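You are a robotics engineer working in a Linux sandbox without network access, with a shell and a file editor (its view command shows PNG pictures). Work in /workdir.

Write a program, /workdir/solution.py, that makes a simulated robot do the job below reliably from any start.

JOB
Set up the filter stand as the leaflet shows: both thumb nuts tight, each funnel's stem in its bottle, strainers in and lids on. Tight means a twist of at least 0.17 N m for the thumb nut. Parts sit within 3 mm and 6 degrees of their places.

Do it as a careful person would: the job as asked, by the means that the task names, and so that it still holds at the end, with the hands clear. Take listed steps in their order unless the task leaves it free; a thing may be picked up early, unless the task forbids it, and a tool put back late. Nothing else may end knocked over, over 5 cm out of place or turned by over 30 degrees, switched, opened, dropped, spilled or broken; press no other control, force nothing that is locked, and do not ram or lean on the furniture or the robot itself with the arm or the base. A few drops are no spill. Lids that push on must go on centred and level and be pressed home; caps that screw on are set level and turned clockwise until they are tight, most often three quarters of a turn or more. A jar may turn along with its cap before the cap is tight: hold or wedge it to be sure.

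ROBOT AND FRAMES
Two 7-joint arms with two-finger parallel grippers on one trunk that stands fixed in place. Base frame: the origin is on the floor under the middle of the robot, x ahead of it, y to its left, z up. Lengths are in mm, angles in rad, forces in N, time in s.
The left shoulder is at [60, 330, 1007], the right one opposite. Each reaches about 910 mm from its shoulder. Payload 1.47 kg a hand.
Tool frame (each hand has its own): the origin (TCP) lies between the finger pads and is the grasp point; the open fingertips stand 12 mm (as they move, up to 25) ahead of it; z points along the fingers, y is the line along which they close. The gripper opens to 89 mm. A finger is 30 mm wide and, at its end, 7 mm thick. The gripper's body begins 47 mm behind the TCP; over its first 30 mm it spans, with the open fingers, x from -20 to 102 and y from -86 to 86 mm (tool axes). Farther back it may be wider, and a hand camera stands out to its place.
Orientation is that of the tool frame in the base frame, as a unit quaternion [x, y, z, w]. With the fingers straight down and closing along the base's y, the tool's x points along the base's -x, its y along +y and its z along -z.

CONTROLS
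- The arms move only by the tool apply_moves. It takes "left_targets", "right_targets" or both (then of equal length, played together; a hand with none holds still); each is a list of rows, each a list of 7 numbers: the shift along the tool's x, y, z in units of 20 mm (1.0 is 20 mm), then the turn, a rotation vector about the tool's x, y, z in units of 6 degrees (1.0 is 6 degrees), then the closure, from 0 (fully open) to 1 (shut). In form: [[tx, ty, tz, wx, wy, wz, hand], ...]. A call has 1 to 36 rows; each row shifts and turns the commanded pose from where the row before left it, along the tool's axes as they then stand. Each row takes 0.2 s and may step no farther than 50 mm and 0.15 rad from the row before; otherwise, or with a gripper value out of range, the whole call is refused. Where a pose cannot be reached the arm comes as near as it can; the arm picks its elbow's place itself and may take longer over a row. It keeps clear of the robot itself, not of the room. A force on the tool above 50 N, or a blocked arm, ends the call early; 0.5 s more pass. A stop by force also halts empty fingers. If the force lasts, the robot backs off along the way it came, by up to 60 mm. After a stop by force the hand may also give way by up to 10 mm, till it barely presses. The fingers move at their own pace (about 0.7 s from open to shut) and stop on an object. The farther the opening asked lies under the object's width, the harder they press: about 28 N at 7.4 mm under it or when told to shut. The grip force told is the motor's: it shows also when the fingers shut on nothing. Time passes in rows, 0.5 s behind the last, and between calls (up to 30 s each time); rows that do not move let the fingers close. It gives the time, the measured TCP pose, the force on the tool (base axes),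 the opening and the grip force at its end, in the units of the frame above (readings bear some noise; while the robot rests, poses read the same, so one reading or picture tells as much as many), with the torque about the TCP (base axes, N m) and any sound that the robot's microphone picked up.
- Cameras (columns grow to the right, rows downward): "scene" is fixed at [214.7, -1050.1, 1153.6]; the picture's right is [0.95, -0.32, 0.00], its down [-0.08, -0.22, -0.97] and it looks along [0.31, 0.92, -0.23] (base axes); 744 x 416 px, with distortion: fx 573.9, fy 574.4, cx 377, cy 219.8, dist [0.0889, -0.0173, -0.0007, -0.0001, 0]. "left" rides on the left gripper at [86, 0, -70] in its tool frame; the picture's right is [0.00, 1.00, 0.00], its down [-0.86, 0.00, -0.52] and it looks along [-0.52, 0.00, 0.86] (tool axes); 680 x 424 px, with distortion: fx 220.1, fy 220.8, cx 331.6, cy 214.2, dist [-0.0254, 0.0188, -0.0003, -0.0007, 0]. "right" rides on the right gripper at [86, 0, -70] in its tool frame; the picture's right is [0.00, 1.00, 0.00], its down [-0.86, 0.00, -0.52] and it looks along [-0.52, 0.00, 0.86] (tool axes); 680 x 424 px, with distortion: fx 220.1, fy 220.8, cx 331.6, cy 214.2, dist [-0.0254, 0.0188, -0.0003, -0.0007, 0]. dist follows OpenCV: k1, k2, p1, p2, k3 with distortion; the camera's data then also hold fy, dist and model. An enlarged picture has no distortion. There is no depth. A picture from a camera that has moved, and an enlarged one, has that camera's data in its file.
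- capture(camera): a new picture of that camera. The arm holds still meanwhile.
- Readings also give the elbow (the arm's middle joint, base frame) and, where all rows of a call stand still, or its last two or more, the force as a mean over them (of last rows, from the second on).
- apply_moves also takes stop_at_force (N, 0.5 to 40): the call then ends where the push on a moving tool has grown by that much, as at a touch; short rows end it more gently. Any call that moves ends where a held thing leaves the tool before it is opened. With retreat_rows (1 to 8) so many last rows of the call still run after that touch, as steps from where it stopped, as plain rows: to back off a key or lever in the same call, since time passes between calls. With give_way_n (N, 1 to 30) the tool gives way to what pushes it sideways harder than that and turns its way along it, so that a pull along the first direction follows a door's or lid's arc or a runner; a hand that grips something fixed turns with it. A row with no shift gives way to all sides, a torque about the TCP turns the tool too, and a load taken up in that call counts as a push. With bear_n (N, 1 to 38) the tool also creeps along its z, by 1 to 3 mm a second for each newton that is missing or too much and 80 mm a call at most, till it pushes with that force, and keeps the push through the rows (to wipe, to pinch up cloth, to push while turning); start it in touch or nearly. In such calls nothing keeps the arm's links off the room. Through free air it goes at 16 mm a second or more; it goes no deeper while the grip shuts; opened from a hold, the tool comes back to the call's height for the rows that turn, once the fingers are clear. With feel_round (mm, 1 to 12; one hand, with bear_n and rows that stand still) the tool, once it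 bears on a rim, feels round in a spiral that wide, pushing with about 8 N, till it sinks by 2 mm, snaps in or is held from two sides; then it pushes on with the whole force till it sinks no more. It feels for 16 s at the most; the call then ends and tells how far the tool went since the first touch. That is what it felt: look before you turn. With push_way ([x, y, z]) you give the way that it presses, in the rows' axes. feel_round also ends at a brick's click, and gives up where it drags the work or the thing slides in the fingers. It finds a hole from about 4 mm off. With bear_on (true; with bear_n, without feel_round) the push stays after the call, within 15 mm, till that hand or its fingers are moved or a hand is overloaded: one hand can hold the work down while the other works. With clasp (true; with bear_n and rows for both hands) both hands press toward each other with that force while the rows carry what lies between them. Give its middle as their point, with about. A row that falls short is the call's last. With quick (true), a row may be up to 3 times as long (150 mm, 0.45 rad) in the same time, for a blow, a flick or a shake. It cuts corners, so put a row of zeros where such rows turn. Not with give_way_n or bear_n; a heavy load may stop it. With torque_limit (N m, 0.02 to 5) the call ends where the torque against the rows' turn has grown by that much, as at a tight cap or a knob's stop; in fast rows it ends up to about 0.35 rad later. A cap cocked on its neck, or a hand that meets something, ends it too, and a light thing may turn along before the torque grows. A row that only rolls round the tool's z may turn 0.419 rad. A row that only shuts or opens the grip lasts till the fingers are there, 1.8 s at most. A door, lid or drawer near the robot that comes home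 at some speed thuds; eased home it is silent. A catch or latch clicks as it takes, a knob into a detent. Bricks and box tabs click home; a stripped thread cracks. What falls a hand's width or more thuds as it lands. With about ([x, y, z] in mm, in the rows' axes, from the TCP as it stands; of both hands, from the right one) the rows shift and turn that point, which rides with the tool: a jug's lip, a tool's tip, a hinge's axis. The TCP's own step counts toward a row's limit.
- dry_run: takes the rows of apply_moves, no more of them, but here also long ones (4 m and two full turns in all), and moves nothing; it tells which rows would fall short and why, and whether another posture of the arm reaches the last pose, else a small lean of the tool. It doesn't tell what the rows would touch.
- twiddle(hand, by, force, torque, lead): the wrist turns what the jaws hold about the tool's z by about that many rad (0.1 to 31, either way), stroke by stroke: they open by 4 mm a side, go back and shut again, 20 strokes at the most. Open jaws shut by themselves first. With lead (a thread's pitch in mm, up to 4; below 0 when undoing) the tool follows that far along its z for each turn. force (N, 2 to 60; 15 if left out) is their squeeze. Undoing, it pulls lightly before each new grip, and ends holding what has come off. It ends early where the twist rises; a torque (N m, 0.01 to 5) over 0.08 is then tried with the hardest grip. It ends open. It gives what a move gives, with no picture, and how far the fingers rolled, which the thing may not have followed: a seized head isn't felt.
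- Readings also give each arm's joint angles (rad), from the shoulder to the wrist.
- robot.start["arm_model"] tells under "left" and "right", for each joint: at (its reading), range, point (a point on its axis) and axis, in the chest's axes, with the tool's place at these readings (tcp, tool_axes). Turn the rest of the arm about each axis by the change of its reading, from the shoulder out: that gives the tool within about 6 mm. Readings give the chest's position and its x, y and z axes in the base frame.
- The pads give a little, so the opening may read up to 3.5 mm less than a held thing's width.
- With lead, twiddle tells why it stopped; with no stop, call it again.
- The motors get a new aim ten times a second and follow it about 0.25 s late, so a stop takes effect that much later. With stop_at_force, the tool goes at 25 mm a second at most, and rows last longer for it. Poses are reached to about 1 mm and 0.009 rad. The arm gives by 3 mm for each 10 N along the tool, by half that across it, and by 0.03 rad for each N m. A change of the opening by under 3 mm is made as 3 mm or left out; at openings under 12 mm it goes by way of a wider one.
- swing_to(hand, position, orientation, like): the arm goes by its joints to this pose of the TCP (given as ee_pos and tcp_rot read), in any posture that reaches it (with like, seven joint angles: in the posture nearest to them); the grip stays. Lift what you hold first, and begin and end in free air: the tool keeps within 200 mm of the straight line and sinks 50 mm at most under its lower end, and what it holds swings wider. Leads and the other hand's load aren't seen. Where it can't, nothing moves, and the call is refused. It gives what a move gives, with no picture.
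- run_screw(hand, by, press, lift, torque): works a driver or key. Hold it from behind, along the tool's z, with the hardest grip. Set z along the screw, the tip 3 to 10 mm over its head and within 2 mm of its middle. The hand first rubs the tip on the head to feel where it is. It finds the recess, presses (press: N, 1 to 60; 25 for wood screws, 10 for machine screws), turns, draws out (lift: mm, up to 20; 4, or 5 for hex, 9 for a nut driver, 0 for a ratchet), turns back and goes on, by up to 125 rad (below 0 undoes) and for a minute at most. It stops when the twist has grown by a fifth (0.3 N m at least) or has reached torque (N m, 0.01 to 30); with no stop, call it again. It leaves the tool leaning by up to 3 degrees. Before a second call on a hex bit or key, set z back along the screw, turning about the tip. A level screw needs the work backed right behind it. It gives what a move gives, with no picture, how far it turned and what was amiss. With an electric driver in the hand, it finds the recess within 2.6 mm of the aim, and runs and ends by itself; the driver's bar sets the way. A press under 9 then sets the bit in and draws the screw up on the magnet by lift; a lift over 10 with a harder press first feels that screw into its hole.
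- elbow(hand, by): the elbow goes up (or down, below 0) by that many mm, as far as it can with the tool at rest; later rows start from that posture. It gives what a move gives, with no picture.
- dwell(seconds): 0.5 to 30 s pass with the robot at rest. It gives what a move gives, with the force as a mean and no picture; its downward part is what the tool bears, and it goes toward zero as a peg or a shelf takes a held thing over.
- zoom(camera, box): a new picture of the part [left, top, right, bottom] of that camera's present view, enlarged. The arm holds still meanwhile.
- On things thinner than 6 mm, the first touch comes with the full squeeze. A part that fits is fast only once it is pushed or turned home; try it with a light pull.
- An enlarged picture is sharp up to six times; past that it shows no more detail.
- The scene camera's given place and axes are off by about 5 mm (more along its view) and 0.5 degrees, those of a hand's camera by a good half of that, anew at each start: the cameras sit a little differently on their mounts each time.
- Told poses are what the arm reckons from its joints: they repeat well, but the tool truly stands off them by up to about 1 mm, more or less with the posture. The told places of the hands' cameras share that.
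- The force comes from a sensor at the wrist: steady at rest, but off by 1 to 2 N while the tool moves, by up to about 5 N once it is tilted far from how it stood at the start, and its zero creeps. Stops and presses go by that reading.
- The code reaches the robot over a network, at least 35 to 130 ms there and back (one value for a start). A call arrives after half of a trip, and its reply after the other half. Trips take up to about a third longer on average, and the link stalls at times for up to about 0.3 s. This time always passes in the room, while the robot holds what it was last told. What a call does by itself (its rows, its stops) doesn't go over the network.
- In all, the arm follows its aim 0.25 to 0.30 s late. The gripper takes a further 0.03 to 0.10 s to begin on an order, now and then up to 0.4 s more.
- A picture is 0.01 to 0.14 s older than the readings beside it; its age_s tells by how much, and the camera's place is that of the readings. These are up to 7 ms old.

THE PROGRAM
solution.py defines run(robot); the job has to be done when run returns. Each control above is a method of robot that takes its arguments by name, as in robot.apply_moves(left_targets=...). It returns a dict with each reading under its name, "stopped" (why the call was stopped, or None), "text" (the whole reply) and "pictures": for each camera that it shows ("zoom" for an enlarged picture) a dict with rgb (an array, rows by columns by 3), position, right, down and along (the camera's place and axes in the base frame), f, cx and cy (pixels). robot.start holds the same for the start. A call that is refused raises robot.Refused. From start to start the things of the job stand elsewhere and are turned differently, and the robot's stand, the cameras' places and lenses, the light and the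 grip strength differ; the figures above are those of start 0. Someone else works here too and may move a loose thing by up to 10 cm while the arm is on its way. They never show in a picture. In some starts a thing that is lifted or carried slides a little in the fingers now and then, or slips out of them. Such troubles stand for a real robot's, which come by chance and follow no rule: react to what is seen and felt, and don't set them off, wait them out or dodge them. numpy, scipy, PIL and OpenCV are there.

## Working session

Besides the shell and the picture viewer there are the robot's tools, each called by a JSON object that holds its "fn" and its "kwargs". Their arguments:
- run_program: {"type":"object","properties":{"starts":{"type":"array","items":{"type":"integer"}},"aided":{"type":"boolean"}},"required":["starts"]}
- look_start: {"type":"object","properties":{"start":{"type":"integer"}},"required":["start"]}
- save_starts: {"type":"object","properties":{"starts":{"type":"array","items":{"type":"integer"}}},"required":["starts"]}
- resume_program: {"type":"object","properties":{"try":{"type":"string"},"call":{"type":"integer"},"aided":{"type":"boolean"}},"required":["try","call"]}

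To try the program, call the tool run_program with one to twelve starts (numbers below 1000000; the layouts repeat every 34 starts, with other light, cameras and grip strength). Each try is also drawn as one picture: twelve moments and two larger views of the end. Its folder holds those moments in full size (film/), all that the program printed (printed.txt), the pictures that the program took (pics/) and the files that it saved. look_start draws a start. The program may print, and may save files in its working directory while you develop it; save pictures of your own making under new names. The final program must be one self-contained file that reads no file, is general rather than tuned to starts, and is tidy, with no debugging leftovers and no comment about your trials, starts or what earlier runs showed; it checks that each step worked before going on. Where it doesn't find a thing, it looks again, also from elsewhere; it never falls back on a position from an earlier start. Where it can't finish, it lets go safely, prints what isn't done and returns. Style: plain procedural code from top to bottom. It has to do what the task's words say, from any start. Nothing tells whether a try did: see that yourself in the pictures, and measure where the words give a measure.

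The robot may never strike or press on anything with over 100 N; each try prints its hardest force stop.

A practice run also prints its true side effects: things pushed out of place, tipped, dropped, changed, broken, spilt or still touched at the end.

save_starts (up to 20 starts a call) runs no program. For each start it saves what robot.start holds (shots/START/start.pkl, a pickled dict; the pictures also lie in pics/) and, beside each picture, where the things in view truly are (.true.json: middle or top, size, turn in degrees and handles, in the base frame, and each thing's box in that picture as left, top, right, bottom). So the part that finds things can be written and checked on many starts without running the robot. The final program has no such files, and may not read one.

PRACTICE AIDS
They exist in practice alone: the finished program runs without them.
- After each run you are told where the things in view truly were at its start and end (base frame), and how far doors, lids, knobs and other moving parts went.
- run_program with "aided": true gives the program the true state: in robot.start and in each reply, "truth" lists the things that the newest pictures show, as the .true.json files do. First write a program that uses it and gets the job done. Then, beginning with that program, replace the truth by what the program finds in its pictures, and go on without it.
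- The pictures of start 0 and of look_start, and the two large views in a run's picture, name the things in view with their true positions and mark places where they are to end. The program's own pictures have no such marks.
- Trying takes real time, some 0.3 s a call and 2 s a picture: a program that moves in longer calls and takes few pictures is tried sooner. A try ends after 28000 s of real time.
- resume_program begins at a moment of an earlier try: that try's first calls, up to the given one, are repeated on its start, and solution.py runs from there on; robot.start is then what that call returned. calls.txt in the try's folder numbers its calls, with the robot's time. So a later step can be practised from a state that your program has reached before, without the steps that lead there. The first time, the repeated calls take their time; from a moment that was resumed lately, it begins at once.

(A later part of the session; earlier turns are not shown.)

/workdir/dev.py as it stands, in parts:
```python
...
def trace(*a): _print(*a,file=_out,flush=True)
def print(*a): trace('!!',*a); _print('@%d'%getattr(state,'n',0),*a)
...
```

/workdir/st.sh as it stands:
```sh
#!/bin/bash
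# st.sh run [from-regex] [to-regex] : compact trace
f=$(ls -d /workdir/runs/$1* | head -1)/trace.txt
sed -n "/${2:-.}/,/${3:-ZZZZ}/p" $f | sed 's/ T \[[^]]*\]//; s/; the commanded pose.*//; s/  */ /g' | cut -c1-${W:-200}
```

{"fn": "run_program", "kwargs": {"starts": [136,137,138,139]}}

```text
start 136: the program ran to its end; ended at 1119 s after 692 calls; force stops 0; side effects: none; picture: runs/034_start136/film.png
truly, at the start (base frame, mm): filter stand base middle [625.0, -41.0, 752.0], turned -99.0 degrees; funnel bridge middle [488.0, -21.0, 756.0], turned 92.0 degrees; square post middle [763.0, -267.0, 831.0], turned -95.0 degrees; catch bottle middle [472.0, -190.0, 786.0], turned 127.0 degrees; plastic funnel middle [751.0, 33.0, 781.0], turned -13.0 degrees; cone strainer middle [590.0, 302.0, 765.0], turned -148.0 degrees; strainer lid middle [477.0, 322.0, 754.0], turned -69.0 degrees; square post middle [757.0, -327.0, 831.0], turned -95.0 degrees; catch bottle middle [596.0, -205.0, 786.0], turned -145.0 degrees; plastic funnel middle [775.0, 171.0, 791.0], turned -99.0 degrees; cone strainer middle [696.0, 184.0, 803.0], turned -99.0 degrees; strainer lid middle [461.0, 233.0, 754.0], turned 99.0 degrees; thumb nut middle [716.0, -263.0, 772.0], turned -95.0 degrees; thumb nut middle [710.0, -323.0, 772.0], turned -95.0 degrees; funnel rack middle [742.0, 217.0, 779.0], turned -99.0 degrees; bridge rest middle [492.0, -40.0, 745.0], turned -90.0 degrees
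truly, at the end (base frame, mm): filter stand base middle [625.0, -41.0, 752.0], turned -99.0 degrees; funnel bridge middle [625.0, -40.0, 899.0], turned 81.0 degrees; square post middle [639.0, 46.0, 831.0], turned -9.0 degrees; catch bottle middle [620.0, -76.0, 804.0], turned 88.0 degrees; plastic funnel middle [631.0, -6.0, 878.0], turned -74.0 degrees; cone strainer middle [619.0, -77.0, 904.0], turned 171.0 degrees; strainer lid middle [620.0, -77.0, 938.0], turned -80.0 degrees; square post middle [611.0, -128.0, 831.0], turned -12.0 degrees; catch bottle middle [631.0, -5.0, 804.0], turned 175.0 degrees; plastic funnel middle [619.0, -76.0, 878.0], turned -168.0 degrees; cone strainer middle [631.0, -7.0, 904.0], turned -144.0 degrees; strainer lid middle [632.0, -7.0, 938.0], turned 58.0 degrees; thumb nut middle [639.0, 46.0, 911.0], turned -28.0 degrees; thumb nut middle [611.0, -128.0, 911.0], turned -39.0 degrees; tube connector middle [470.0, -513.0, 746.0], turned 180.0 degrees; tube connector middle [507.0, -491.0, 746.0], turned 180.0 degrees
@687 The filter stand is set up.

start 137: the program ran to its end; ended at 1558 s after 935 calls; force stops 0; side effects: none; picture: runs/034_start137/film.png
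truly, at the start (base frame, mm): filter stand base middle [679.0, -57.0, 752.0], turned 168.0 degrees; funnel bridge middle [497.0, -161.0, 751.0], turned -91.0 degrees; square post middle [702.0, -169.0, 831.0], turned -91.0 degrees; catch bottle middle [488.0, -319.0, 786.0], turned -25.0 degrees; plastic funnel middle [605.0, 73.0, 781.0], turned 176.0 degrees; cone strainer middle [635.0, 427.0, 765.0], turned -166.0 degrees; strainer lid middle [546.0, 393.0, 754.0], turned 101.0 degrees; square post middle [701.0, -229.0, 831.0], turned -91.0 degrees; catch bottle middle [781.0, -276.0, 786.0], turned -78.0 degrees; plastic funnel middle [472.0, 248.0, 781.0], turned -26.0 degrees; cone strainer middle [736.0, 91.0, 765.0], turned -172.0 degrees; strainer lid middle [465.0, 139.0, 754.0], turned -90.0 degrees; thumb nut middle [655.0, -168.0, 772.0], turned -91.0 degrees; thumb nut middle [654.0, -228.0, 772.0], turned -91.0 degrees; post block middle [680.0, -198.0, 756.0], turned -91.0 degrees; bridge rest middle [500.0, 0.0, 745.0], turned -90.0 degrees
truly, at the end (base frame, mm): filter stand base middle [679.0, -57.0, 752.0], turned 168.0 degrees; funnel bridge middle [678.0, -57.0, 899.0], turned -12.0 degrees; square post middle [765.0, -75.0, 831.0], turned 168.0 degrees; catch bottle middle [644.0, -50.0, 804.0], turned -22.0 degrees; plastic funnel middle [714.0, -64.0, 878.0], turned -147.0 degrees; cone strainer middle [645.0, -51.0, 904.0], turned 168.0 degrees; strainer lid middle [644.0, -51.0, 938.0], turned 88.0 degrees; square post middle [593.0, -39.0, 831.0], turned -104.0 degrees; catch bottle middle [715.0, -64.0, 804.0], turned -150.0 degrees; plastic funnel middle [645.0, -50.0, 878.0], turned -93.0 degrees; cone strainer middle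 [714.0, -65.0, 904.0], turned 139.0 degrees; strainer lid middle [714.0, -65.0, 938.0], turned -132.0 degrees; thumb nut middle [765.0, -75.0, 911.0], turned -97.0 degrees; thumb nut middle [593.0, -39.0, 911.0], turned -33.0 degrees; tube connector middle [470.0, -463.0, 746.0], turned 180.0 degrees; tube connector middle [507.0, -441.0, 746.0], turned 180.0 degrees
@289 With a nut: the right hand met something.
@306 REFUSED apply_moves was refused (row 1 steps farther than a row can; nothing moved) 0 [ 0.51  1.46 -0.77 -0.07  0.12  1.56  1.28]
@306 With a nut: apply_moves was refused (row 1 steps farther than a row can; nothing moved).
@357 With a nut: the right hand met something.
@803 With a strainer: the strainer is out of the fingers.
@811 found strainer [713.  69. 757.] lean 58
@930 The filter stand is set up.

start 138: the program ran to its end; ended at 1207 s after 723 calls; force stops 0; side effects: none; picture: runs/034_start138/film.png
truly, at the start (base frame, mm): filter stand base middle [580.0, 89.0, 752.0], turned 150.0 degrees; funnel bridge middle [346.0, -52.0, 752.0], turned 93.0 degrees; square post middle [629.0, -65.0, 831.0], turned -81.0 degrees; catch bottle middle [460.0, -122.0, 786.0], turned 128.0 degrees; plastic funnel middle [660.0, 458.0, 781.0], turned -4.0 degrees; cone strainer middle [531.0, 471.0, 765.0], turned -91.0 degrees; strainer lid middle [420.0, 346.0, 754.0], turned -67.0 degrees; square post middle [638.0, -124.0, 831.0], turned -81.0 degrees; catch bottle middle [459.0, -216.0, 786.0], turned -101.0 degrees; plastic funnel middle [453.0, 456.0, 781.0], turned -166.0 degrees; cone strainer middle [751.0, 349.0, 765.0], turned 141.0 degrees; strainer lid middle [404.0, 182.0, 754.0], turned -58.0 degrees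; thumb nut middle [583.0, -72.0, 772.0], turned -81.0 degrees; thumb nut middle [592.0, -131.0, 772.0], turned -81.0 degrees; funnel rack middle [560.0, 300.0, 779.0], turned -90.0 degrees; post block middle [612.0, -98.0, 756.0], turned -81.0 degrees
truly, at the end (base frame, mm): filter stand base middle [580.0, 89.0, 752.0], turned 150.0 degrees; funnel bridge middle [580.0, 89.0, 899.0], turned 150.0 degrees; square post middle [656.0, 45.0, 831.0], turned -30.0 degrees; catch bottle middle [611.0, 70.0, 804.0], turned 143.0 degrees; plastic funnel middle [611.0, 72.0, 878.0], turned -34.0 degrees; cone strainer middle [549.0, 107.0, 904.0], turned -150.0 degrees; strainer lid middle [550.0, 107.0, 938.0], turned -98.0 degrees; square post middle [503.0, 132.0, 831.0], turned -32.0 degrees; catch bottle middle [549.0, 105.0, 804.0], turned -105.0 degrees; plastic funnel middle [549.0, 107.0, 878.0], turned 165.0 degrees; cone strainer middle [611.0, 71.0, 904.0], turned 51.0 degrees; strainer lid middle [612.0, 71.0, 938.0], turned -13.0 degrees; thumb nut middle [656.0, 45.0, 911.0], turned -27.0 degrees; thumb nut middle [503.0, 132.0, 911.0], turned -17.0 degrees; amber feed bottle middle [575.0, -485.0, 795.0], turned -90.0 degrees; citrus feed bottle middle [575.0, -405.0, 795.0], turned -90.0 degrees
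@72 With a bottle: the bottle is out of the fingers.
@85 found bottle [ 462. -203.  787.] lean 1
@94 With a bottle: the bottle is not seen in the fingers.
@719 The filter stand is set up.

start 139: the program ran to its end; ended at 1301 s after 754 calls; force stops 0; side effects: none; picture: runs/034_start139/film.png
truly, at the start (base frame, mm): filter stand base middle [636.0, 29.0, 752.0], turned 67.0 degrees; funnel bridge middle [435.0, 124.0, 756.0], turned 89.0 degrees; square post middle [537.0, -173.0, 831.0], turned -89.0 degrees; catch bottle middle [464.0, -104.0, 786.0], turned -79.0 degrees; plastic funnel middle [632.0, 337.0, 791.0], turned -89.0 degrees; cone strainer middle [598.0, 471.0, 765.0], turned 65.0 degrees; strainer lid middle [453.0, 340.0, 754.0], turned 9.0 degrees; square post middle [537.0, -233.0, 831.0], turned -89.0 degrees; catch bottle middle [570.0, -313.0, 786.0], turned 113.0 degrees; plastic funnel middle [633.0, 258.0, 791.0], turned -89.0 degrees; cone strainer middle [554.0, 256.0, 803.0], turned -89.0 degrees; strainer lid middle [742.0, 315.0, 754.0], turned -69.0 degrees; thumb nut middle [490.0, -173.0, 772.0], turned -89.0 degrees; thumb nut middle [490.0, -233.0, 772.0], turned -89.0 degrees; post block middle [515.0, -203.0, 756.0], turned -89.0 degrees; bridge rest middle [453.0, 56.0, 745.0], turned -90.0 degrees
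truly, at the end (base frame, mm): filter stand base middle [636.0, 29.0, 752.0], turned 67.0 degrees; funnel bridge middle [637.0, 29.0, 899.0], turned 66.0 degrees; square post middle [671.0, 110.0, 831.0], turned 67.0 degrees; catch bottle middle [652.0, 62.0, 804.0], turned -61.0 degrees; plastic funnel middle [623.0, -4.0, 878.0], turned -172.0 degrees; cone strainer middle [623.0, -4.0, 904.0], turned -3.0 degrees; strainer lid middle [622.0, -5.0, 938.0], turned -29.0 degrees; square post middle [602.0, -52.0, 831.0], turned -26.0 degrees; catch bottle middle [623.0, -4.0, 804.0], turned -165.0 degrees; plastic funnel middle [651.0, 62.0, 878.0], turned -172.0 degrees; cone strainer middle [651.0, 61.0, 904.0], turned -143.0 degrees; strainer lid middle [652.0, 61.0, 938.0], turned -155.0 degrees; thumb nut middle [671.0, 110.0, 911.0], turned -21.0 degrees; thumb nut middle [602.0, -52.0, 911.0], turned -36.0 degrees; tube connector middle [420.0, -413.0, 746.0], turned 180.0 degrees; tube connector middle [457.0, -391.0, 746.0], turned 180.0 degrees
@45 With a bottle: the bottle is not where it was seen.
@58 found bottle [ 412. -135.  786.] lean 0
@750 The filter stand is set up.
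```

```bash
cd /workdir; W=190 ./st.sh 034_start137 '===== nut' '===== funnel' | grep -v "set_opening" | awk 'NR<=75' | cut -c1-190
```

```text
===== nut -1 @143 real 167 cpu 15 rss 313
 grip right w 24 tilt 32 along 0 head 59 65 from [ 655.27 -166.74 766. ] r[ -0. -0. -91.17] rest None 0.4s
 #144 199s travel r 2 [677.8, -57.7, 953.1] F [-0.1, 0.1, 0.1] w 39.6 0.0 Ey -246 J [ 0.4 0.7 0.1 1.2 -0.2 1.2 0.7] 
 #145 202s swing r 0 [662.8, -125.9, 950.5] F [-0.4, 0.1, 0.4] w 39.6 0.1 Ey -288 J [ 0.3 0.3 0. 1.8 0.1 0.6 -0.3] 
 #146 203s swing r 0 [652.7, -171.8, 948.7] F [-0.6, 0.6, 0.2] w 39.6 0.1 Ey -306 J [ 0.2 0.3 -0.1 1.9 0.7 0.7 -1.3] 
 #147 205s travel r 6 [652.0, -170.8, 832.1] F [-0.6, 0.4, 0.3] w 39.6 0.1 Ey -301 J [ 0.1 0.5 0. 1.9 0.9 0.5 -1.6] 
 fit71 @148 seen_loose nut [ 654.23 -168.38 766. ] r[ -0. -0. -91.17] d [-1. -1.6 0. ] s 0.62 w 0.36
 fit72 @148 seen_loose nut [ 654.31 -168.29 766.56] r[ 0.19 -0.1 -91.17] d [-1. -1.5 0.6] s 0.63 w 0.37
 #149 207s take r 2 [651.5, -172.4, 814.1] F [-0.6, 0.6, 0.1] w 39.6 0.0 Ey -302 J [ 0.1 0.5 0.1 1.9 0.9 0.5 -1.6] 
 #150 208s take r 5 [651.9, -172.4, 796.7] F [-0.4, 0.8, 0.4] w 39.6 0.0 Ey -302 J [ 0.1 0.6 0.1 1.9 0.9 0.5 -1.7] 
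 fit73 @151 seen_loose nut [ 653.9 -168.47 766. ] r[ -0. -0. -91.17] d [-0.3 -0.1 0. ] s 0.52 w 0.32
 fit74 @151 seen_loose nut [ 653.93 -168.28 766.77] r[ -0.07 0.48 -91.17] d [-0.3 0.1 0.8] s 0.55 w 0.33
 #153 212s move_on r 3 [651.2, -171.5, 813.9] F [-0.5, 0.6, 0.2] w 24.8 19.9 Ey -300 J [ 0.1 0.5 0.1 1.9 0.9 0.5 -1.6] 
 #154 215s travel r 9 [747.4, -111.9, 972.6] F [-0.6, 0.8, 0.2] w 24.8 19.4 Ey -283 J [ 0.2 0.7 -0.1 1.2 0.6 1. -1.2] 
 fit75 @155 look_in_hand nut [ 748.46 -107.03 942.66] r[ -0.48 0.28 -84.86] d [-0.7 0.7 0.8] s 0.58 w 0.33
 fit76 @155 look_in_hand nut [ 748.48 -107.03 942.71] r[ -0.48 0.11 -84.8 ] d [-0.6 0.7 0.8] s 0.58 w 0.33
 inhand [ 0.82 -0.96 -0.36] [-0.17 -0.36 0. ]
 fit77 @156 look_at_seat post [764.4 -75.43 746. ] r[ 0. 0. 168.34] d [-0.3 -1. 0. ] s 0.69 w 0.15
 fit78 @156 look_at_seat post [764.39 -75.43 746. ] r[ 0. 0. 168.34] d [-0.3 -1. 0. ] s 0.69 w 0.15
 #157 216s insert r 3 [763.2, -79.6, 965.5] F [-0.4, 0.5, 0.3] w 24.8 19.7 Ey -271 J [ 0.3 0.8 -0. 1.1 0.6 1. -1.2] 
 #158 217s settle r 2 [762.9, -80.4, 949.2] F [-0.8, 0.7, 0.0] w 24.8 19.6 Ey -270 J [ 0.3 0.8 -0. 1.1 0.6 0.9 -1.2] 
 #159 219s insert r 6 [763.4, -80.3, 943.2] F [-0.8, 0.5, 4.1] w 24.8 19.4 Ey -270 J [ 0.3 0.8 -0. 1.2 0.6 0.9 -1.2] 
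 depth [0.3 0.2 8.8]
== screw @159
 #161 223s screw_down r 13 [759.4, -72.9, 942.7] F [-0.1, -0.4, -0.1] w 24.8 5.8 Ey -143 J [ 1. 0.9 -0.9 1.2 0.3 0.9 0.8] 
 #163 228s screw_down r 14 [763.2, -80.4, 942.2] F [-0.4, 0.7, 0.5] w 32.4 0.2 Ey -271 J [ 0.2 0.8 -0. 1.2 0.6 0.9 -1.2] 
 #165 232s screw_down r 13 [759.3, -74.0, 942.4] F [0.0, -0.4, 0.7] w 24.4 2.5 Ey -144 J [ 1. 0.9 -0.9 1.2 0.3 0.8 0.8] 
 #167 237s screw_down r 14 [763.2, -81.0, 941.9] F [-0.5, 0.6, -0.1] w 33.1 0.1 Ey -273 J [ 0.2 0.8 -0. 1.2 0.6 0.9 -1.2] 
 #169 241s screw_down r 13 [759.1, -73.9, 941.7] F [0.0, -0.1, 0.7] w 24.4 4.1 Ey -144 J [ 1. 0.9 -0.9 1.2 0.3 0.9 0.8] 
 #171 246s screw_down r 14 [763.1, -81.1, 941.2] F [-0.6, 0.7, 0.3] w 32.8 0.1 Ey -273 J [ 0.2 0.8 -0. 1.2 0.6 0.9 -1.2] 
 #173 250s screw_down r 13 [759.5, -73.8, 941.4] F [0.0, -0.4, 0.5] w 24.4 3.8 Ey -143 J [ 1. 0.9 -0.9 1.2 0.3 0.8 0.8] 
 #175 255s screw_down r 14 [763.6, -81.3, 941.0] F [-0.6, 0.6, 0.3] w 32.8 0.0 Ey -278 J [ 0.2 0.8 0. 1.2 0.5 0.9 -1.2] 
 #177 260s screw_down r 13 [759.5, -74.8, 941.0] F [0.0, -0.1, 0.9] w 24.4 4.2 Ey -146 J [ 0.9 0.9 -0.8 1.2 0.2 0.8 0.8] 
 #179 265s screw_down r 14 [762.9, -81.6, 941.0] F [-0.4, 0.5, 0.3] w 32.8 0.0 Ey -278 J [ 0.2 0.8 0. 1.2 0.5 0.9 -1.2] 
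 #181 269s screw_down r 13 [759.2, -74.1, 940.5] F [-0.2, -0.3, 0.9] w 24.4 4.5 Ey -148 J [ 0.9 0.9 -0.8 1.2 0.2 0.8 0.8] 
 #183 274s screw_down r 14 [762.9, -81.4, 940.8] F [-0.3, 0.5, 0.0] w 32.8 0.1 Ey -279 J [ 0.2 0.8 0.1 1.2 0.5 0.9 -1.2] 
 #185 278s screw_down r 13 [759.4, -73.8, 940.3] F [-0.2, -0.6, 1.0] w 24.4 3.8 Ey -146 J [ 0.9 0.9 -0.8 1.2 0.2 0.8 0.8] 
 #187 283s screw_down r 14 [763.1, -81.1, 939.8] F [-0.6, 0.6, 0.1] w 33.1 0.1 Ey -279 J [ 0.2 0.8 0.1 1.2 0.5 0.9 -1.2] 
 #189 287s screw_down r 13 [759.1, -73.9, 939.9] F [-0.2, -0.2, 0.6] w 24.4 4.1 Ey -147 J [ 0.9 0.9 -0.8 1.2 0.2 0.8 0.8] 
 #191 292s screw_down r 14 [762.9, -81.1, 939.9] F [-0.5, 0.8, 0.3] w 33.1 0.1 Ey -279 J [ 0.2 0.8 0.1 1.2 0.5 0.9 -1.2] 
 #193 296s screw_down r 13 [758.9, -73.2, 939.8] F [-0.3, -0.5, 0.5] w 24.4 4.2 Ey -147 J [ 0.9 0.9 -0.8 1.2 0.2 0.8 0.8] 
 #195 302s screw_down r 14 [762.6, -80.1, 939.2] F [-0.4, 0.6, 0.2] w 33.1 0.1 Ey -281 J [ 0.2 0.8 0.1 1.2 0.5 0.9 -1.2] 
 #197 306s screw_down r 13 [758.6, -73.7, 939.4] F [0.4, -0.4, 1.4] w 24.4 3.7 Ey -148 J [ 0.9 0.9 -0.8 1.2 0.2 0.8 0.8] 
 #199 311s screw_down r 14 [763.0, -81.3, 938.0] F [-0.6, 0.4, -0.2] w 33.1 0.1 Ey -281 J [ 0.2 0.8 0.1 1.2 0.5 0.9 -1.1] 
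 #201 316s screw_down r 13 [759.7, -73.6, 939.7] F [-0.2, -0.2, -0.1] w 24.4 4.6 Ey -149 J [ 0.9 0.9 -0.8 1.2 0.2 0.8 0.8] 
 #203 321s screw_down r 14 [763.5, -81.5, 938.0] F [-0.3, 0.5, 0.3] w 33.1 0.0 Ey -282 J [ 0.2 0.8 0.1 1.2 0.5 0.9 -1.2] 
 #205 326s screw_down r 13 [760.0, -74.2, 938.4] F [-0.4, -0.6, 0.3] w 24.4 4.1 Ey -148 J [ 0.9 0.9 -0.8 1.2 0.2 0.8 0.8] 
 #207 331s screw_down r 14 [763.3, -81.3, 939.0] F [-0.5, 0.5, 0.1] w 33.1 0.1 Ey -284 J [ 0.2 0.8 0.1 1.2 0.5 0.9 -1.1] 
 #209 335s screw_down r 13 [759.1, -74.5, 938.9] F [0.2, -0.6, 0.6] w 24.4 4.2 Ey -152 J [ 0.9 0.9 -0.8 1.2 0.2 0.8 0.8] 
 #211 340s screw_down r 14 [762.8, -80.6, 938.2] F [-0.4, 0.5, 0.4] w 33.1 0.1 Ey -283 J [ 0.2 0.8 0.1 1.2 0.5 0.9 -1.1] 
 #213 344s screw_down r 13 [758.9, -74.3, 938.3] F [0.1, -0.5, 0.4] w 24.4 3.6 Ey -151 J [ 0.9 0.9 -0.8 1.2 0.2 0.8 0.8] 
 #215 350s screw_down r 14 [763.5, -80.6, 937.7] F [-0.3, 0.6, 0.3] w 33.1 0.1 Ey -283 J [ 0.2 0.8 0.1 1.2 0.5 0.9 -1.1] 
 #217 355s screw_down r 13 [759.3, -74.4, 938.1] F [0.1, -0.3, 1.9] w 24.4 4.3 Ey -153 J [ 0.9 0.9 -0.8 1.2 0.2 0.8 0.8] 
 #219 359s screw_down r 14 [763.2, -81.0, 937.2] F [-0.1, 0.4, 0.2] w 33.1 0.0 Ey -287 J [ 0.2 0.8 0.1 1.2 0.4 0.9 -1.1] 
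 #221 364s screw_down r 13 [758.7, -74.4, 937.7] F [0.2, -0.6, 0.5] w 24.4 4.6 Ey -152 J [ 0.9 0.9 -0.8 1.2 0.2 0.8 0.8] 
 #223 368s screw_down r 14 [762.8, -81.0, 937.5] F [-0.4, 0.4, 0.2] w 33.1 0.0 Ey -289 J [ 0.1 0.8 0.2 1.2 0.4 0.9 -1.1] 
 #225 373s screw_down r 13 [759.4, -74.2, 937.1] F [0.2, -0.6, 1.3] w 24.4 4.2 Ey -154 J [ 0.9 0.9 -0.7 1.2 0.2 0.8 0.8] 
 #227 378s screw_down r 14 [762.4, -80.6, 936.5] F [-0.3, 0.5, 0.3] w 33.1 0.0 Ey -286 J [ 0.2 0.8 0.1 1.2 0.4 0.9 -1.1] 
 #229 382s screw_down r 13 [759.2, -73.5, 936.9] F [0.2, -0.4, 0.8] w 24.4 4.7 Ey -155 J [ 0.9 0.9 -0.7 1.2 0.1 0.8 0.8] 
 #231 387s screw_down r 14 [763.1, -81.0, 936.2] F [0.0, 0.6, 0.4] w 33.1 0.0 Ey -288 J [ 0.1 0.8 0.2 1.2 0.4 0.9 -1.1] 
 #233 391s screw_down r 13 [759.1, -73.8, 936.6] F [0.0, -0.5, 0.8] w 24.4 3.8 Ey -153 J [ 0.9 0.9 -0.7 1.2 0.2 0.8 0.8] 
 #235 396s screw_down r 14 [763.1, -80.6, 936.3] F [-0.2, 0.6, 0.4] w 33.1 0.2 Ey -288 J [ 0.1 0.8 0.2 1.2 0.4 0.9 -1.1] 
 #237 400s screw_down r 13 [759.0, -74.4, 936.3] F [0.0, -0.5, 0.9] w 24.4 4.6 Ey -154 J [ 0.9 0.9 -0.7 1.2 0.1 0.8 0.9] 
 #239 405s screw_down r 14 [763.3, -80.6, 935.4] F [-0.2, 0.7, 0.4] w 33.1 0.1 Ey -288 J [ 0.1 0.8 0.2 1.2 0.4 0.9 -1.1] 
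 #241 410s screw_down r 13 [759.2, -74.1, 936.2] F [0.4, -0.4, 0.5] w 24.4 4.0 Ey -153 J [ 0.9 0.9 -0.7 1.2 0.2 0.8 0.8] 
 #243 414s screw_down r 14 [763.3, -80.7, 935.3] F [-0.1, 0.3, 0.4] w 33.1 0.0 Ey -292 J [ 0.1 0.8 0.2 1.2 0.4 0.9 -1.1] 
 #245 418s screw_down r 13 [759.3, -73.9, 936.1] F [0.3, -0.5, 2.3] w 24.4 4.5 Ey -155 J [ 0.9 0.9 -0.7 1.2 0.1 0.8 0.8] 
 #247 423s screw_down r 14 [762.6, -81.4, 936.1] F [-0.1, 0.4, 0.3] w 33.1 0.1 Ey -293 J [ 0.1 0.8 0.2 1.2 0.4 0.9 -1.1] 
 #249 427s screw_down r 13 [758.8, -73.3, 935.1] F [0.4, -0.3, 1.1] w 24.4 3.9 Ey -157 J [ 0.9 0.9 -0.7 1.2 0.1 0.8 0.9] 
 #251 432s screw_down r 14 [762.9, -80.9, 935.3] F [-0.3, 0.7, 0.4] w 33.1 0.0 Ey -290 J [ 0.1 0.8 0.2 1.2 0.4 0.9 -1.1] 
 #253 437s screw_down r 13 [759.8, -74.7, 934.8] F [0.0, 0.3, 0.8] w 24.8 4.0 Ey -159 J [ 0.9 0.9 -0.7 1.2 0.1 0.8 0.9] 
 #255 442s screw_down r 14 [763.0, -81.9, 934.2] F [-0.1, 0.8, 0.4] w 33.1 0.0 Ey -292 J [ 0.1 0.8 0.2 1.2 0.4 0.9 -1.1] 
 #257 446s screw_down r 13 [759.5, -74.5, 935.0] F [-0.4, -0.2, 0.7] w 24.8 5.0 Ey -159 J [ 0.9 0.9 -0.7 1.2 0.1 0.8 0.9] 
 #259 451s screw_down r 14 [763.8, -81.5, 934.3] F [-0.2, 0.5, 0.5] w 32.8 0.0 Ey -293 J [ 0.1 0.8 0.2 1.2 0.4 0.9 -1.1] 
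 #261 455s screw_down r 13 [758.9, -74.0, 934.7] F [-0.2, 0.1, 0.8] w 24.8 4.2 Ey -157 J [ 0.9 0.9 -0.7 1.2 0.1 0.8 0.9] 
```

```bash
cd /workdir && W=220 ./st.sh 034_start137 '#269 ' '#312 ' | cut -c1-220; echo ...;  W=220 ./st.sh 034_start137 '#345 ' '#385 ' | cut -c1-220
```

```text
 #269 473s screw_down r 13 [759.3, -73.6, 934.6] F [0.1, 0.1, 2.6] w 24.8 3.7 Ey -159 J [ 0.9 0.9 -0.7 1.2 0.1 0.8 0.9] 
 #270 474s set_opening r 2 [759.2, -73.4, 934.2] F [0.4, -0.2, 2.7] w 32.4 0.0 Ey -158 J [ 0.9 0.9 -0.7 1.2 0.1 0.8 0.9] 
 #271 479s screw_down r 14 [761.9, -80.8, 934.2] F [-0.1, 0.8, 0.7] w 32.8 0.0 Ey -294 J [ 0.1 0.8 0.2 1.2 0.4 0.9 -1.1] 
 #272 480s set_opening r 2 [762.2, -81.0, 934.4] F [1.3, 0.4, 1.0] w 24.8 4.2 Ey -294 J [ 0.1 0.8 0.2 1.2 0.4 0.9 -1.1] 
 #273 483s screw_down r 13 [759.2, -73.5, 934.5] F [-0.5, -0.2, 2.9] w 24.8 4.1 Ey -159 J [ 0.9 0.9 -0.7 1.2 0.1 0.8 0.9] 
 #274 484s set_opening r 2 [759.1, -73.5, 934.2] F [0.1, -0.3, 2.7] w 32.4 0.0 Ey -159 J [ 0.9 0.9 -0.7 1.2 0.1 0.8 0.9] 
 #275 488s screw_down r 14 [762.9, -81.3, 934.0] F [-0.2, 0.8, 0.7] w 32.8 0.1 Ey -294 J [ 0.1 0.8 0.2 1.2 0.4 0.9 -1.1] 
 #276 489s set_opening r 2 [762.8, -81.2, 934.4] F [-0.6, 0.9, 1.2] w 24.8 4.2 Ey -294 J [ 0.1 0.8 0.2 1.2 0.4 0.9 -1.1] 
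 #277 492s screw_down r 13 [758.6, -74.0, 934.8] F [0.0, -0.2, 2.5] w 24.8 3.9 Ey -162 J [ 0.9 0.9 -0.7 1.2 0.1 0.8 0.9] 
 #278 493s set_opening r 2 [758.6, -73.9, 934.4] F [0.4, -0.3, 2.5] w 32.4 0.1 Ey -161 J [ 0.9 0.9 -0.7 1.2 0.1 0.8 0.9] 
 #279 497s screw_down r 14 [762.6, -80.6, 934.4] F [-0.3, 0.8, 0.4] w 32.8 0.1 Ey -296 J [ 0.1 0.8 0.2 1.2 0.4 0.9 -1.1] 
 #280 498s set_opening r 2 [762.6, -80.6, 934.7] F [-0.6, 0.8, 1.1] w 24.8 4.2 Ey -296 J [ 0.1 0.8 0.2 1.2 0.4 0.9 -1.1] 
 #281 501s screw_down r 13 [759.2, -74.2, 934.7] F [0.3, -0.1, 2.8] w 24.8 4.2 Ey -162 J [ 0.9 0.9 -0.7 1.2 0.1 0.8 0.9] 
 #282 502s set_opening r 2 [759.2, -74.2, 934.3] F [0.4, -0.3, 2.9] w 32.4 0.1 Ey -162 J [ 0.9 0.9 -0.7 1.2 0.1 0.8 0.9] 
 #283 506s screw_down r 14 [763.2, -80.7, 933.8] F [-0.5, 1.0, 0.6] w 32.8 0.1 Ey -297 J [ 0.1 0.8 0.3 1.2 0.3 0.9 -1.1] 
 #284 507s set_opening r 2 [763.1, -80.6, 934.3] F [-0.8, 0.9, 1.6] w 24.8 4.4 Ey -297 J [ 0.1 0.8 0.3 1.2 0.3 0.9 -1.1] 
 #285 510s screw_down r 13 [759.9, -73.6, 934.8] F [-0.9, 0.1, 2.7] w 24.8 4.1 Ey -160 J [ 0.9 0.9 -0.7 1.2 0.1 0.8 0.9] 
 #286 511s set_opening r 2 [759.6, -74.0, 934.4] F [-0.5, -0.4, 1.3] w 32.8 0.6 Ey -160 J [ 0.9 0.9 -0.7 1.2 0.1 0.8 0.9] 
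 #287 514s screw_down r 14 [762.9, -81.2, 933.8] F [-0.3, 0.6, 0.4] w 32.8 0.1 Ey -298 J [ 0.1 0.8 0.3 1.2 0.3 0.9 -1.1] 
 #288 516s set_opening r 2 [762.8, -81.2, 934.2] F [-0.8, 0.9, 1.2] w 24.8 4.1 Ey -298 J [ 0.1 0.8 0.3 1.2 0.3 0.9 -1.1] 
 #289 519s screw_down r 13 [759.0, -73.8, 934.8] F [0.2, 0.4, 1.9] w 24.8 4.5 Ey -160 J [ 0.9 0.9 -0.7 1.2 0.1 0.8 0.9] ['stopped in row 13 (right hand): the held thing left the tool
!! With a nut: the right hand met something.
 #290 520s set_opening r 2 [759.0, -73.8, 934.7] F [-0.2, -0.2, 0.7] w 30.8 0.1 Ey -160 J [ 0.9 0.9 -0.7 1.2 0.1 0.8 0.9] 
 #291 522s free_hand r 6 [758.8, -73.8, 994.4] F [-0.1, -0.3, 0.4] w 30.8 0.0 Ey -170 J [ 0.9 0.8 -0.7 1.1 0.1 0.9 0.9] 
 grip right w 24 tilt 40 along 0 head 65 65 from [764.7 -75.23 913.3 ] r[ 0.19 0.15 -84.61] rest None 0.1s
 #292 525s travel r 13 [762.1, -81.5, 980.1] F [-0.5, 0.8, 0.6] w 39.6 0.1 Ey -309 J [ 0. 0.7 0.3 1.2 0.5 0.8 -1.2] 
 fit79 @293 seen_loose nut [764.18 -75.33 913.3 ] r[ 0.19 0.15 -84.61] d [-0.5 -0.1 0. ] s 0.40 w 0.21
 fit80 @293 seen_loose nut [763.79 -75.43 905.6 ] r[ -0.65 0.05 -84.61] d [-0.9 -0.2 -7.7] s 0.69 w 0.39
 grip right w 24 tilt 40 along 0 head 35 65 from [763.79 -75.43 905.6 ] r[ -0.65 0.05 -84.61] rest None 0.2s
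 #294 527s travel r 5 [758.9, -78.6, 972.6] F [-0.4, 0.4, 0.5] w 39.6 0.1 Ey -271 J [ 0.3 0.6 0.1 1.5 0.4 0.4 -0.6] 
 fit81 @295 seen_loose nut [763.94 -75.12 905.6 ] r[ -0.65 0.05 -84.61] d [0.1 0.3 0. ] s 0.69 w 0.40
 fit82 @295 seen_loose nut [763.76 -74.98 905.78] r[ -0.79 1.23 -84.62] d [-0. 0.5 0.2] s 0.69 w 0.40
 #296 528s take r 2 [758.7, -79.1, 953.2] F [-0.5, 0.2, 0.7] w 39.6 0.1 Ey -272 J [ 0.3 0.6 0.1 1.6 0.4 0.4 -0.6] 
 #297 530s take r 5 [759.8, -78.3, 936.5] F [-0.4, 0.2, 0.8] w 39.6 0.0 Ey -267 J [ 0.3 0.6 0. 1.6 0.5 0.3 -0.7] 
 fit83 @298 seen_loose nut [763.86 -75.05 905.6 ] r[ -0.65 0.05 -84.61] d [-0.1 0.1 0. ] s 0.63 w 0.37
 fit84 @298 seen_loose nut [763.76 -75.18 905.34] r[ -1.42 -0.03 -84.61] d [-0.2 -0.1 -0.3] s 0.64 w 0.37
 #299 531s settle r 2 [759.8, -78.4, 936.6] F [-0.6, 0.3, 0.8] w 39.6 0.1 Ey -267 J [ 0.3 0.6 0. 1.6 0.5 0.3 -0.7] 
 #300 532s settle r 2 [758.9, -77.8, 935.7] F [-0.5, 0.2, 0.7] w 39.6 0.1 Ey -267 J [ 0.3 0.6 0.1 1.6 0.5 0.3 -0.7] 
 #301 534s set_opening r 4 [759.5, -78.4, 935.7] F [0.9, -0.1, 0.7] w 24.8 20.0 Ey -267 J [ 0.3 0.6 0.1 1.6 0.5 0.3 -0.7] 
== screw @301
 #302 535s set_opening r 2 [759.6, -78.3, 935.7] F [0.3, 0.1, 0.7] w 24.8 5.0 Ey -266 J [ 0.3 0.6 0.1 1.6 0.5 0.3 -0.7] 
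 #303 538s screw_down r 13 [761.0, -71.3, 935.5] F [1.1, -0.9, 2.6] w 24.8 5.0 Ey -169 J [ 0.7 1.3 -1. 0.4 0.3 1.4 1.3] 
 #304 539s set_opening r 2 [761.2, -71.3, 934.4] F [0.0, -0.6, 0.7] w 33.5 0.1 Ey -168 J [ 0.7 1.3 -1. 0.4 0.3 1.4 1.3] 
 #305 541s screw_down r 14 [760.9, -71.6, 934.8] F [0.0, -0.8, 0.4] w 33.5 0.0 Ey -219 J [ 0.5 1.5 -0.8 -0.1 0.1 1.6 1.3] ['right hand out of reach, approached as far as the arm can: row 3 (row 3: joint 4 at its end (1 i
 #306 542s set_opening r 2 [760.6, -70.7, 935.6] F [-0.2, -0.4, 1.4] w 24.4 3.0 Ey -219 J [ 0.5 1.5 -0.8 -0.1 0.1 1.6 1.3] 
!! REFUSED apply_moves was refused (row 1 steps farther than a row can; nothing moved) 0 [ 0.51 1.46 -0.77 -0.07 0.12 1.56 1.28]
!! With a nut: apply_moves was refused (row 1 steps farther than a row can; nothing moved).
 #307 543s set_opening r 2 [761.0, -71.1, 935.2] F [-0.1, -0.5, 0.5] w 30.0 0.0 Ey -219 J [ 0.5 1.5 -0.8 -0.1 0.1 1.6 1.3] 
 #308 545s free_hand r 6 [760.8, -70.7, 994.5] F [-0.4, -0.4, 0.5] w 30.0 0.1 Ey -195 J [ 0.6 1.3 -0.8 0.2 0.1 1.5 1.2] 
 grip right w 24 tilt 48 along 0 head 65 65 from [763.86 -75.05 905.6 ] r[ -0.65 0.05 -84.61] rest None 0.2s
 #309 546s travel r 2 [760.8, -70.7, 994.2] F [-0.2, -0.5, 0.4] w 40.0 0.1 Ey -195 J [ 0.6 1.3 -0.8 0.2 0.1 1.5 1.2] 
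 #310 549s swing r 0 [794.5, -113.6, 957.9] F [-0.2, 0.5, 0.2] w 40.0 0.0 Ey -246 J [ 0.4 1. -0.3 0.7 0.5 1.2 -0.1] 
 #311 551s swing r 0 [760.9, -81.2, 971.7] F [-0.5, 1.0, 0.4] w 40.0 0.0 Ey -291 J [ 0.2 0.7 0.1 1.3 0.9 0.8 -1.5] 
 #312 552s travel r 2 [760.6, -81.9, 971.8] F [-0.6, 0.9, 0.4] w 40.0 0.0 Ey -291 J [ 0.2 0.7 0. 1.3 0.9 0.8 -1.5] 
...
 #345 618s screw_down r 13 [759.0, -72.7, 934.4] F [-0.4, -0.9, 0.7] w 24.8 4.2 Ey -83 J [ 1.2 1.2 -1.2 1.4 0.6 0.6 0.7] 
 #346 620s set_opening r 2 [759.0, -72.8, 934.4] F [-0.3, -0.6, 0.7] w 32.4 0.1 Ey -83 J [ 1.2 1.2 -1.2 1.4 0.6 0.6 0.7] 
 #347 623s screw_down r 14 [762.1, -82.8, 935.5] F [-0.5, 0.6, 0.5] w 32.4 0.2 Ey -300 J [ 0.1 0.7 0.2 1.4 0.9 0.7 -1.5] 
 #348 624s set_opening r 2 [762.1, -82.8, 935.1] F [-1.2, 0.9, 0.7] w 24.8 4.7 Ey -300 J [ 0.1 0.7 0.2 1.4 0.9 0.7 -1.5] 
 #349 627s screw_down r 13 [758.8, -72.7, 934.2] F [-0.9, -0.7, 0.7] w 24.8 4.4 Ey -84 J [ 1.2 1.2 -1.2 1.4 0.6 0.6 0.7] 
 #350 629s set_opening r 2 [758.8, -72.8, 934.2] F [-0.4, -0.6, 0.7] w 32.4 0.1 Ey -84 J [ 1.2 1.2 -1.2 1.4 0.6 0.6 0.7] 
 #351 632s screw_down r 14 [762.7, -82.0, 935.1] F [-0.9, 0.6, 0.4] w 32.4 0.0 Ey -300 J [ 0.1 0.7 0.2 1.4 0.8 0.7 -1.5] 
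 #352 633s set_opening r 2 [762.6, -82.0, 935.0] F [-1.3, 0.7, 0.4] w 24.8 3.7 Ey -300 J [ 0.1 0.7 0.2 1.4 0.9 0.7 -1.5] 
 #353 636s screw_down r 13 [759.1, -72.2, 934.1] F [-1.0, -1.0, 0.8] w 24.8 4.1 Ey -83 J [ 1.2 1.2 -1.2 1.4 0.6 0.6 0.7] 
 #354 638s set_opening r 2 [759.1, -72.3, 934.2] F [-0.1, -0.8, 0.7] w 32.4 0.1 Ey -83 J [ 1.2 1.2 -1.2 1.4 0.6 0.6 0.7] 
 #355 641s screw_down r 14 [762.4, -82.4, 935.1] F [-0.6, 0.9, 0.6] w 32.4 0.0 Ey -302 J [ 0.1 0.7 0.2 1.4 0.8 0.7 -1.5] 
 #356 642s set_opening r 2 [762.3, -82.3, 935.0] F [-1.1, 1.1, 0.5] w 24.8 3.9 Ey -302 J [ 0.1 0.7 0.2 1.4 0.8 0.7 -1.5] 
 #357 644s screw_down r 13 [758.2, -80.1, 934.1] F [-1.2, 0.1, 0.7] w 24.8 4.7 Ey -243 J [ 0.4 0.6 -0.1 1.7 0.9 0.1 -0.9] ['stopped in row 6 (right hand): the held thing left the tool
!! With a nut: the right hand met something.
 #358 645s set_opening r 2 [758.4, -80.1, 934.2] F [-0.6, 0.3, 0.7] w 30.8 0.1 Ey -243 J [ 0.4 0.6 -0.1 1.7 0.9 0.1 -0.9] 
 #359 647s free_hand r 6 [757.5, -80.5, 994.0] F [-0.5, 0.0, 0.5] w 30.8 0.0 Ey -243 J [ 0.5 0.5 -0.2 1.6 0.7 0.2 -0.7] 
 grip right w 24 tilt 56 along 0 head 65 65 from [763.78 -75.58 905.6 ] r[ -0.65 0.05 -84.61] rest None 0.1s
 #360 649s travel r 6 [760.6, -83.6, 970.5] F [-0.9, 0.6, 0.6] w 39.6 0.0 Ey -316 J [ 0. 0.7 0.3 1.4 1. 0.7 -1.6] 
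 fit89 @361 seen_loose nut [763.56 -75.45 905.6 ] r[ -0.65 0.05 -84.61] d [-0.2 0.1 0. ] s 0.59 w 0.36
 fit90 @361 seen_loose nut [763.95 -75.53 905.43] r[ 0.54 -1.7 -84.6 ] d [ 0.2 0.1 -0.2] s 0.60 w 0.36
 #362 650s take r 2 [759.8, -83.4, 951.0] F [-0.7, 1.0, 0.7] w 39.6 0.0 Ey -318 J [-0. 0.7 0.3 1.4 1. 0.7 -1.7] 
 #363 652s take r 5 [760.3, -83.2, 933.5] F [-1.0, 0.7, 0.6] w 39.6 0.0 Ey -318 J [-0. 0.7 0.3 1.4 1.1 0.7 -1.7] 
 fit91 @364 seen_loose nut [763.68 -75.62 905.6 ] r[ -0.65 0.05 -84.61] d [ 0.1 -0.2 0. ] s 0.62 w 0.37
 fit92 @364 seen_loose nut [763.84 -75.33 905. ] r[ 0.73 0.47 -84.61] d [ 0.3 0.1 -0.6] s 0.65 w 0.38
 #365 654s set_opening r 4 [760.8, -83.4, 933.8] F [1.3, -0.1, 0.6] w 24.8 18.8 Ey -318 J [-0. 0.7 0.3 1.4 1. 0.7 -1.7] 
== screw @365
 #366 655s set_opening r 2 [760.5, -83.2, 934.1] F [1.7, 0.1, 0.6] w 24.8 5.5 Ey -317 J [-0. 0.7 0.3 1.4 1. 0.7 -1.7] 
 #367 660s screw_down r 13 [756.9, -72.3, 932.4] F [-1.0, -0.8, -1.2] w 24.8 5.4 Ey -59 J [ 1.3 1.4 -1.4 1.5 0.9 0.6 0.7] 
 #368 662s set_opening r 2 [757.0, -72.2, 932.6] F [-0.2, -0.7, 1.0] w 33.5 0.1 Ey -59 J [ 1.3 1.4 -1.4 1.5 0.9 0.6 0.7] 
 #369 665s screw_down r 14 [761.0, -82.9, 934.1] F [-0.7, 1.0, 0.4] w 33.5 0.0 Ey -386 J [-0.4 0.9 0.8 1.5 0.5 0.5 -1.4] 
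 #370 666s set_opening r 2 [761.2, -82.9, 933.1] F [0.0, 0.8, 0.9] w 24.8 4.5 Ey -387 J [-0.4 0.9 0.8 1.5 0.5 0.5 -1.4] 
 #371 670s screw_down r 13 [756.2, -72.4, 932.4] F [0.2, -0.7, 1.5] w 24.8 4.4 Ey -58 J [ 1.3 1.4 -1.4 1.5 0.9 0.6 0.6] 
 #372 671s set_opening r 2 [756.2, -72.4, 932.4] F [-0.3, -0.7, 0.9] w 33.5 0.0 Ey -58 J [ 1.3 1.4 -1.4 1.5 0.9 0.6 0.6] 
 #373 674s screw_down r 14 [761.8, -83.8, 932.8] F [-1.0, 0.5, 0.5] w 33.5 0.1 Ey -381 J [-0.4 0.9 0.8 1.5 0.5 0.5 -1.5] 
 #374 676s set_opening r 2 [761.6, -83.7, 932.9] F [-1.3, 1.0, 0.9] w 24.8 4.3 Ey -381 J [-0.4 0.9 0.8 1.5 0.5 0.5 -1.5] 
 #375 679s screw_down r 13 [756.8, -71.7, 932.3] F [-0.8, -0.5, 1.2] w 24.8 3.9 Ey -57 J [ 1.3 1.4 -1.4 1.5 0.9 0.6 0.6] 
 #376 680s set_opening r 2 [756.7, -71.8, 932.3] F [-0.5, -0.8, 0.9] w 33.5 0.0 Ey -57 J [ 1.4 1.4 -1.4 1.5 0.9 0.6 0.6] 
 #377 684s screw_down r 14 [761.1, -83.3, 932.4] F [-1.0, 1.2, 0.7] w 33.5 0.1 Ey -383 J [-0.4 0.9 0.8 1.5 0.5 0.5 -1.5] 
 #378 685s set_opening r 2 [761.2, -83.2, 932.3] F [-0.7, 0.9, 0.8] w 24.8 3.9 Ey -383 J [-0.4 0.9 0.8 1.5 0.5 0.5 -1.5] 
 #379 688s screw_down r 13 [756.5, -71.8, 932.2] F [-0.3, -0.4, 1.4] w 24.8 4.2 Ey -58 J [ 1.4 1.4 -1.4 1.5 0.9 0.6 0.7] 
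 #380 689s set_opening r 2 [756.5, -71.9, 932.2] F [-0.4, -0.6, 0.9] w 33.5 0.1 Ey -58 J [ 1.4 1.4 -1.4 1.5 0.9 0.6 0.7] 
 #381 693s screw_down r 14 [761.3, -83.6, 933.0] F [-0.8, 0.9, 0.7] w 33.5 0.1 Ey -370 J [-0.3 0.8 0.7 1.5 0.6 0.5 -1.5] 
 #382 694s set_opening r 2 [761.3, -83.7, 931.8] F [-0.6, 0.9, 0.9] w 24.8 4.4 Ey -369 J [-0.3 0.8 0.7 1.5 0.6 0.5 -1.5] 
 #383 697s screw_down r 13 [756.8, -72.0, 932.4] F [0.0, -0.6, 3.6] w 24.8 4.1 Ey -57 J [ 1.4 1.4 -1.4 1.5 0.9 0.6 0.6] 
 #384 699s set_opening r 2 [756.8, -72.1, 932.2] F [0.0, -0.7, 3.5] w 33.1 0.1 Ey -57 J [ 1.4 1.4 -1.4 1.5 0.9 0.6 0.6] 
 #385 702s screw_down r 14 [761.5, -83.6, 932.3] F [-0.7, 0.8, 0.6] w 33.5 0.0 Ey -367 J [-0.3 0.8 0.7 1.5 0.7 0.5 -1.5] 
```

```bash
cd /workdir && cat > t40.py <<'E'
import sys,re,glob
for run in sys.argv[1:]:
  for f in sorted(glob.glob('runs/%s*/trace.txt'%run)):
    L=open(f).read().split('\n'); out=None
    def P(l):
        m=re.search(r'F \[(.*?)\] T \[(.*?)\] w (\S+) (\S+)',l); return [float(x) for x in m.group(2).split(',')],float(m.group(3)),float(m.group(4))
    print(f)
    i=0
    while i<len(L):
        l=L[i]
        if l.startswith('== screw'): out=[]; hard=[]; g=[]
        elif out is not None:
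            if ' screw_down ' in l and re.search(r'screw_down \w 13 ',l) and i+1<len(L) and 'set_opening' in L[i+1]:
                a,b=P(l),P(L[i+1]); out.append(round((a[0][2]-b[0][2])*1000)); g.append(a[2])
            elif re.search(r'screw_down \w 2 ',l): hard.append(round(P(l)[0][2]*100)); gh=P(l)[2]
            elif 'settle' in l or l.startswith('!!'):
                print('  n',len(out),'g %.1f'%(sum(g)/max(1,len(g))),out); hard and print('    hard',gh,hard); out=None
        i+=1
E
python3 t40.py 034 | cut -c1-260
```

```text
runs/034_start136/trace.txt
  n 26 g 7.6 [30, -10, 20, 10, 10, 30, 0, 20, -10, 10, 10, -10, 10, 40, 10, 30, 30, 30, -10, 10, 10, 30, 10, 20, 80, 90]
    hard 22.8 [18, 20, 23, 21, 22, 18, 18, 18, 15, 13, 9, 14, 19, 22, 21, 32]
  n 26 g 7.7 [20, 10, 20, 0, 10, 0, 10, 10, 10, 10, 20, 20, 10, 0, 0, 10, 0, 30, 0, 10, 10, 0, 10, 10, 70, 70]
    hard 22.0 [19, 19, 23, 22, 22, 19, 16, 8, 13, 9, 14, 22, 27]
runs/034_start137/trace.txt
  n 32 g 4.2 [10, 0, 0, 10, 30, 20, 0, 0, 10, 0, 10, 20, -10, 10, 0, 10, 20, 10, 0, -10, -10, 0, -20, 30, -10, 20, 10, 10, 10, 20, 40, 30]
  n 1 g 5.0 [40]
  n 9 g 4.3 [20, 20, 10, 0, 20, 10, 20, 10, 10]
  n 11 g 4.1 [20, 10, 30, 50, -30, 10, -20, 0, -10, 40, 50]
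    hard 21.7 [-9, 6, -1, -1, -4, -4, -4, -10, -5, 1, 0, 9, 10, 13, 12, 14]
  n 40 g 4.1 [10, 10, 10, 0, 0, 0, 0, 10, 0, 10, 10, 0, 0, 10, 10, 0, 0, 0, 0, 10, 10, 0, 0, 20, -10, -30, -10, -50, -40, -10, -40, -40, -30, -20, -30, -30, -50, -40, -30, -30]
    hard 18.4 [9, 7, 7, -2, 10, 14, 16, 19, 21, 9, 18, 19, 18, 16, 15, 13, 12, 9, 7, 6, 3, 8, 14, 19, 19, 21, 20, 18, 17, 16, 13, 12, 12, 10, 8, 6, 2, 10, 18, 22, 21, 19, 18, 17, 12, 13, 12, 9, 7, 2, 2, 14, 21, 22, 19, 18, 17, 9, 13, 9, 12, 7, 5, 2, 4, 12, 21,
runs/034_start138/trace.txt
  n 25 g 6.1 [0, 30, 0, 20, 10, 10, 10, 20, 0, 10, 20, -10, 0, 20, 10, 20, 10, -10, 10, 10, 0, 10, 10, 50, 50]
    hard 25.5 [16, 20, 21, 21, 18, 15, 14, 11, 7, 18, 20, 24, 26, 29, 25, 30, 35]
  n 40 g 6.8 [20, 0, 0, 30, 10, 20, 20, 10, 20, 0, -10, 10, 20, 10, 0, 10, 0, 10, 20, 10, 10, 20, 0, 10, 10, 30, 20, 0, 60, 10, 10, 20, -10, 20, 10, 40, 10, 40, 20, 30]
    hard 23.1 [19, 20, 19, 18, 15, 15, 14, 12, 7, 4, 8, 16, 22, 24, 25, 29]
runs/034_start139/trace.txt
  n 40 g 5.4 [10, 0, 10, 20, 10, 10, 0, 20, 20, 0, 0, 20, 10, 0, 0, 10, 0, 20, 20, 20, 20, 0, 20, 70, 30, 20, 20, 20, 20, 30, 20, 10, 10, 20, 20, 30, 30, 30, 20, 30]
    hard 24.5 [11, 13, 15, 15, 10, 10, 8, 3, 9, 18, 19, 21, 24, 27, 25, 21, 32]
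  n 40 g 5.5 [10, 0, 0, 0, 10, 10, 10, 0, 0, 10, 0, 10, 0, 10, 0, 10, 10, 0, 10, 0, 0, 30, 10, 0, -20, -10, -20, -30, 0, -20, -20, 0, -20, -10, 20, -20, -20, 10, -20, -10]
    hard 25.1 [10, 13, 11, 9, 11, 9, 6, -4, 7, 10, 15, 19, 17, 23, 23, 23, 26]
```

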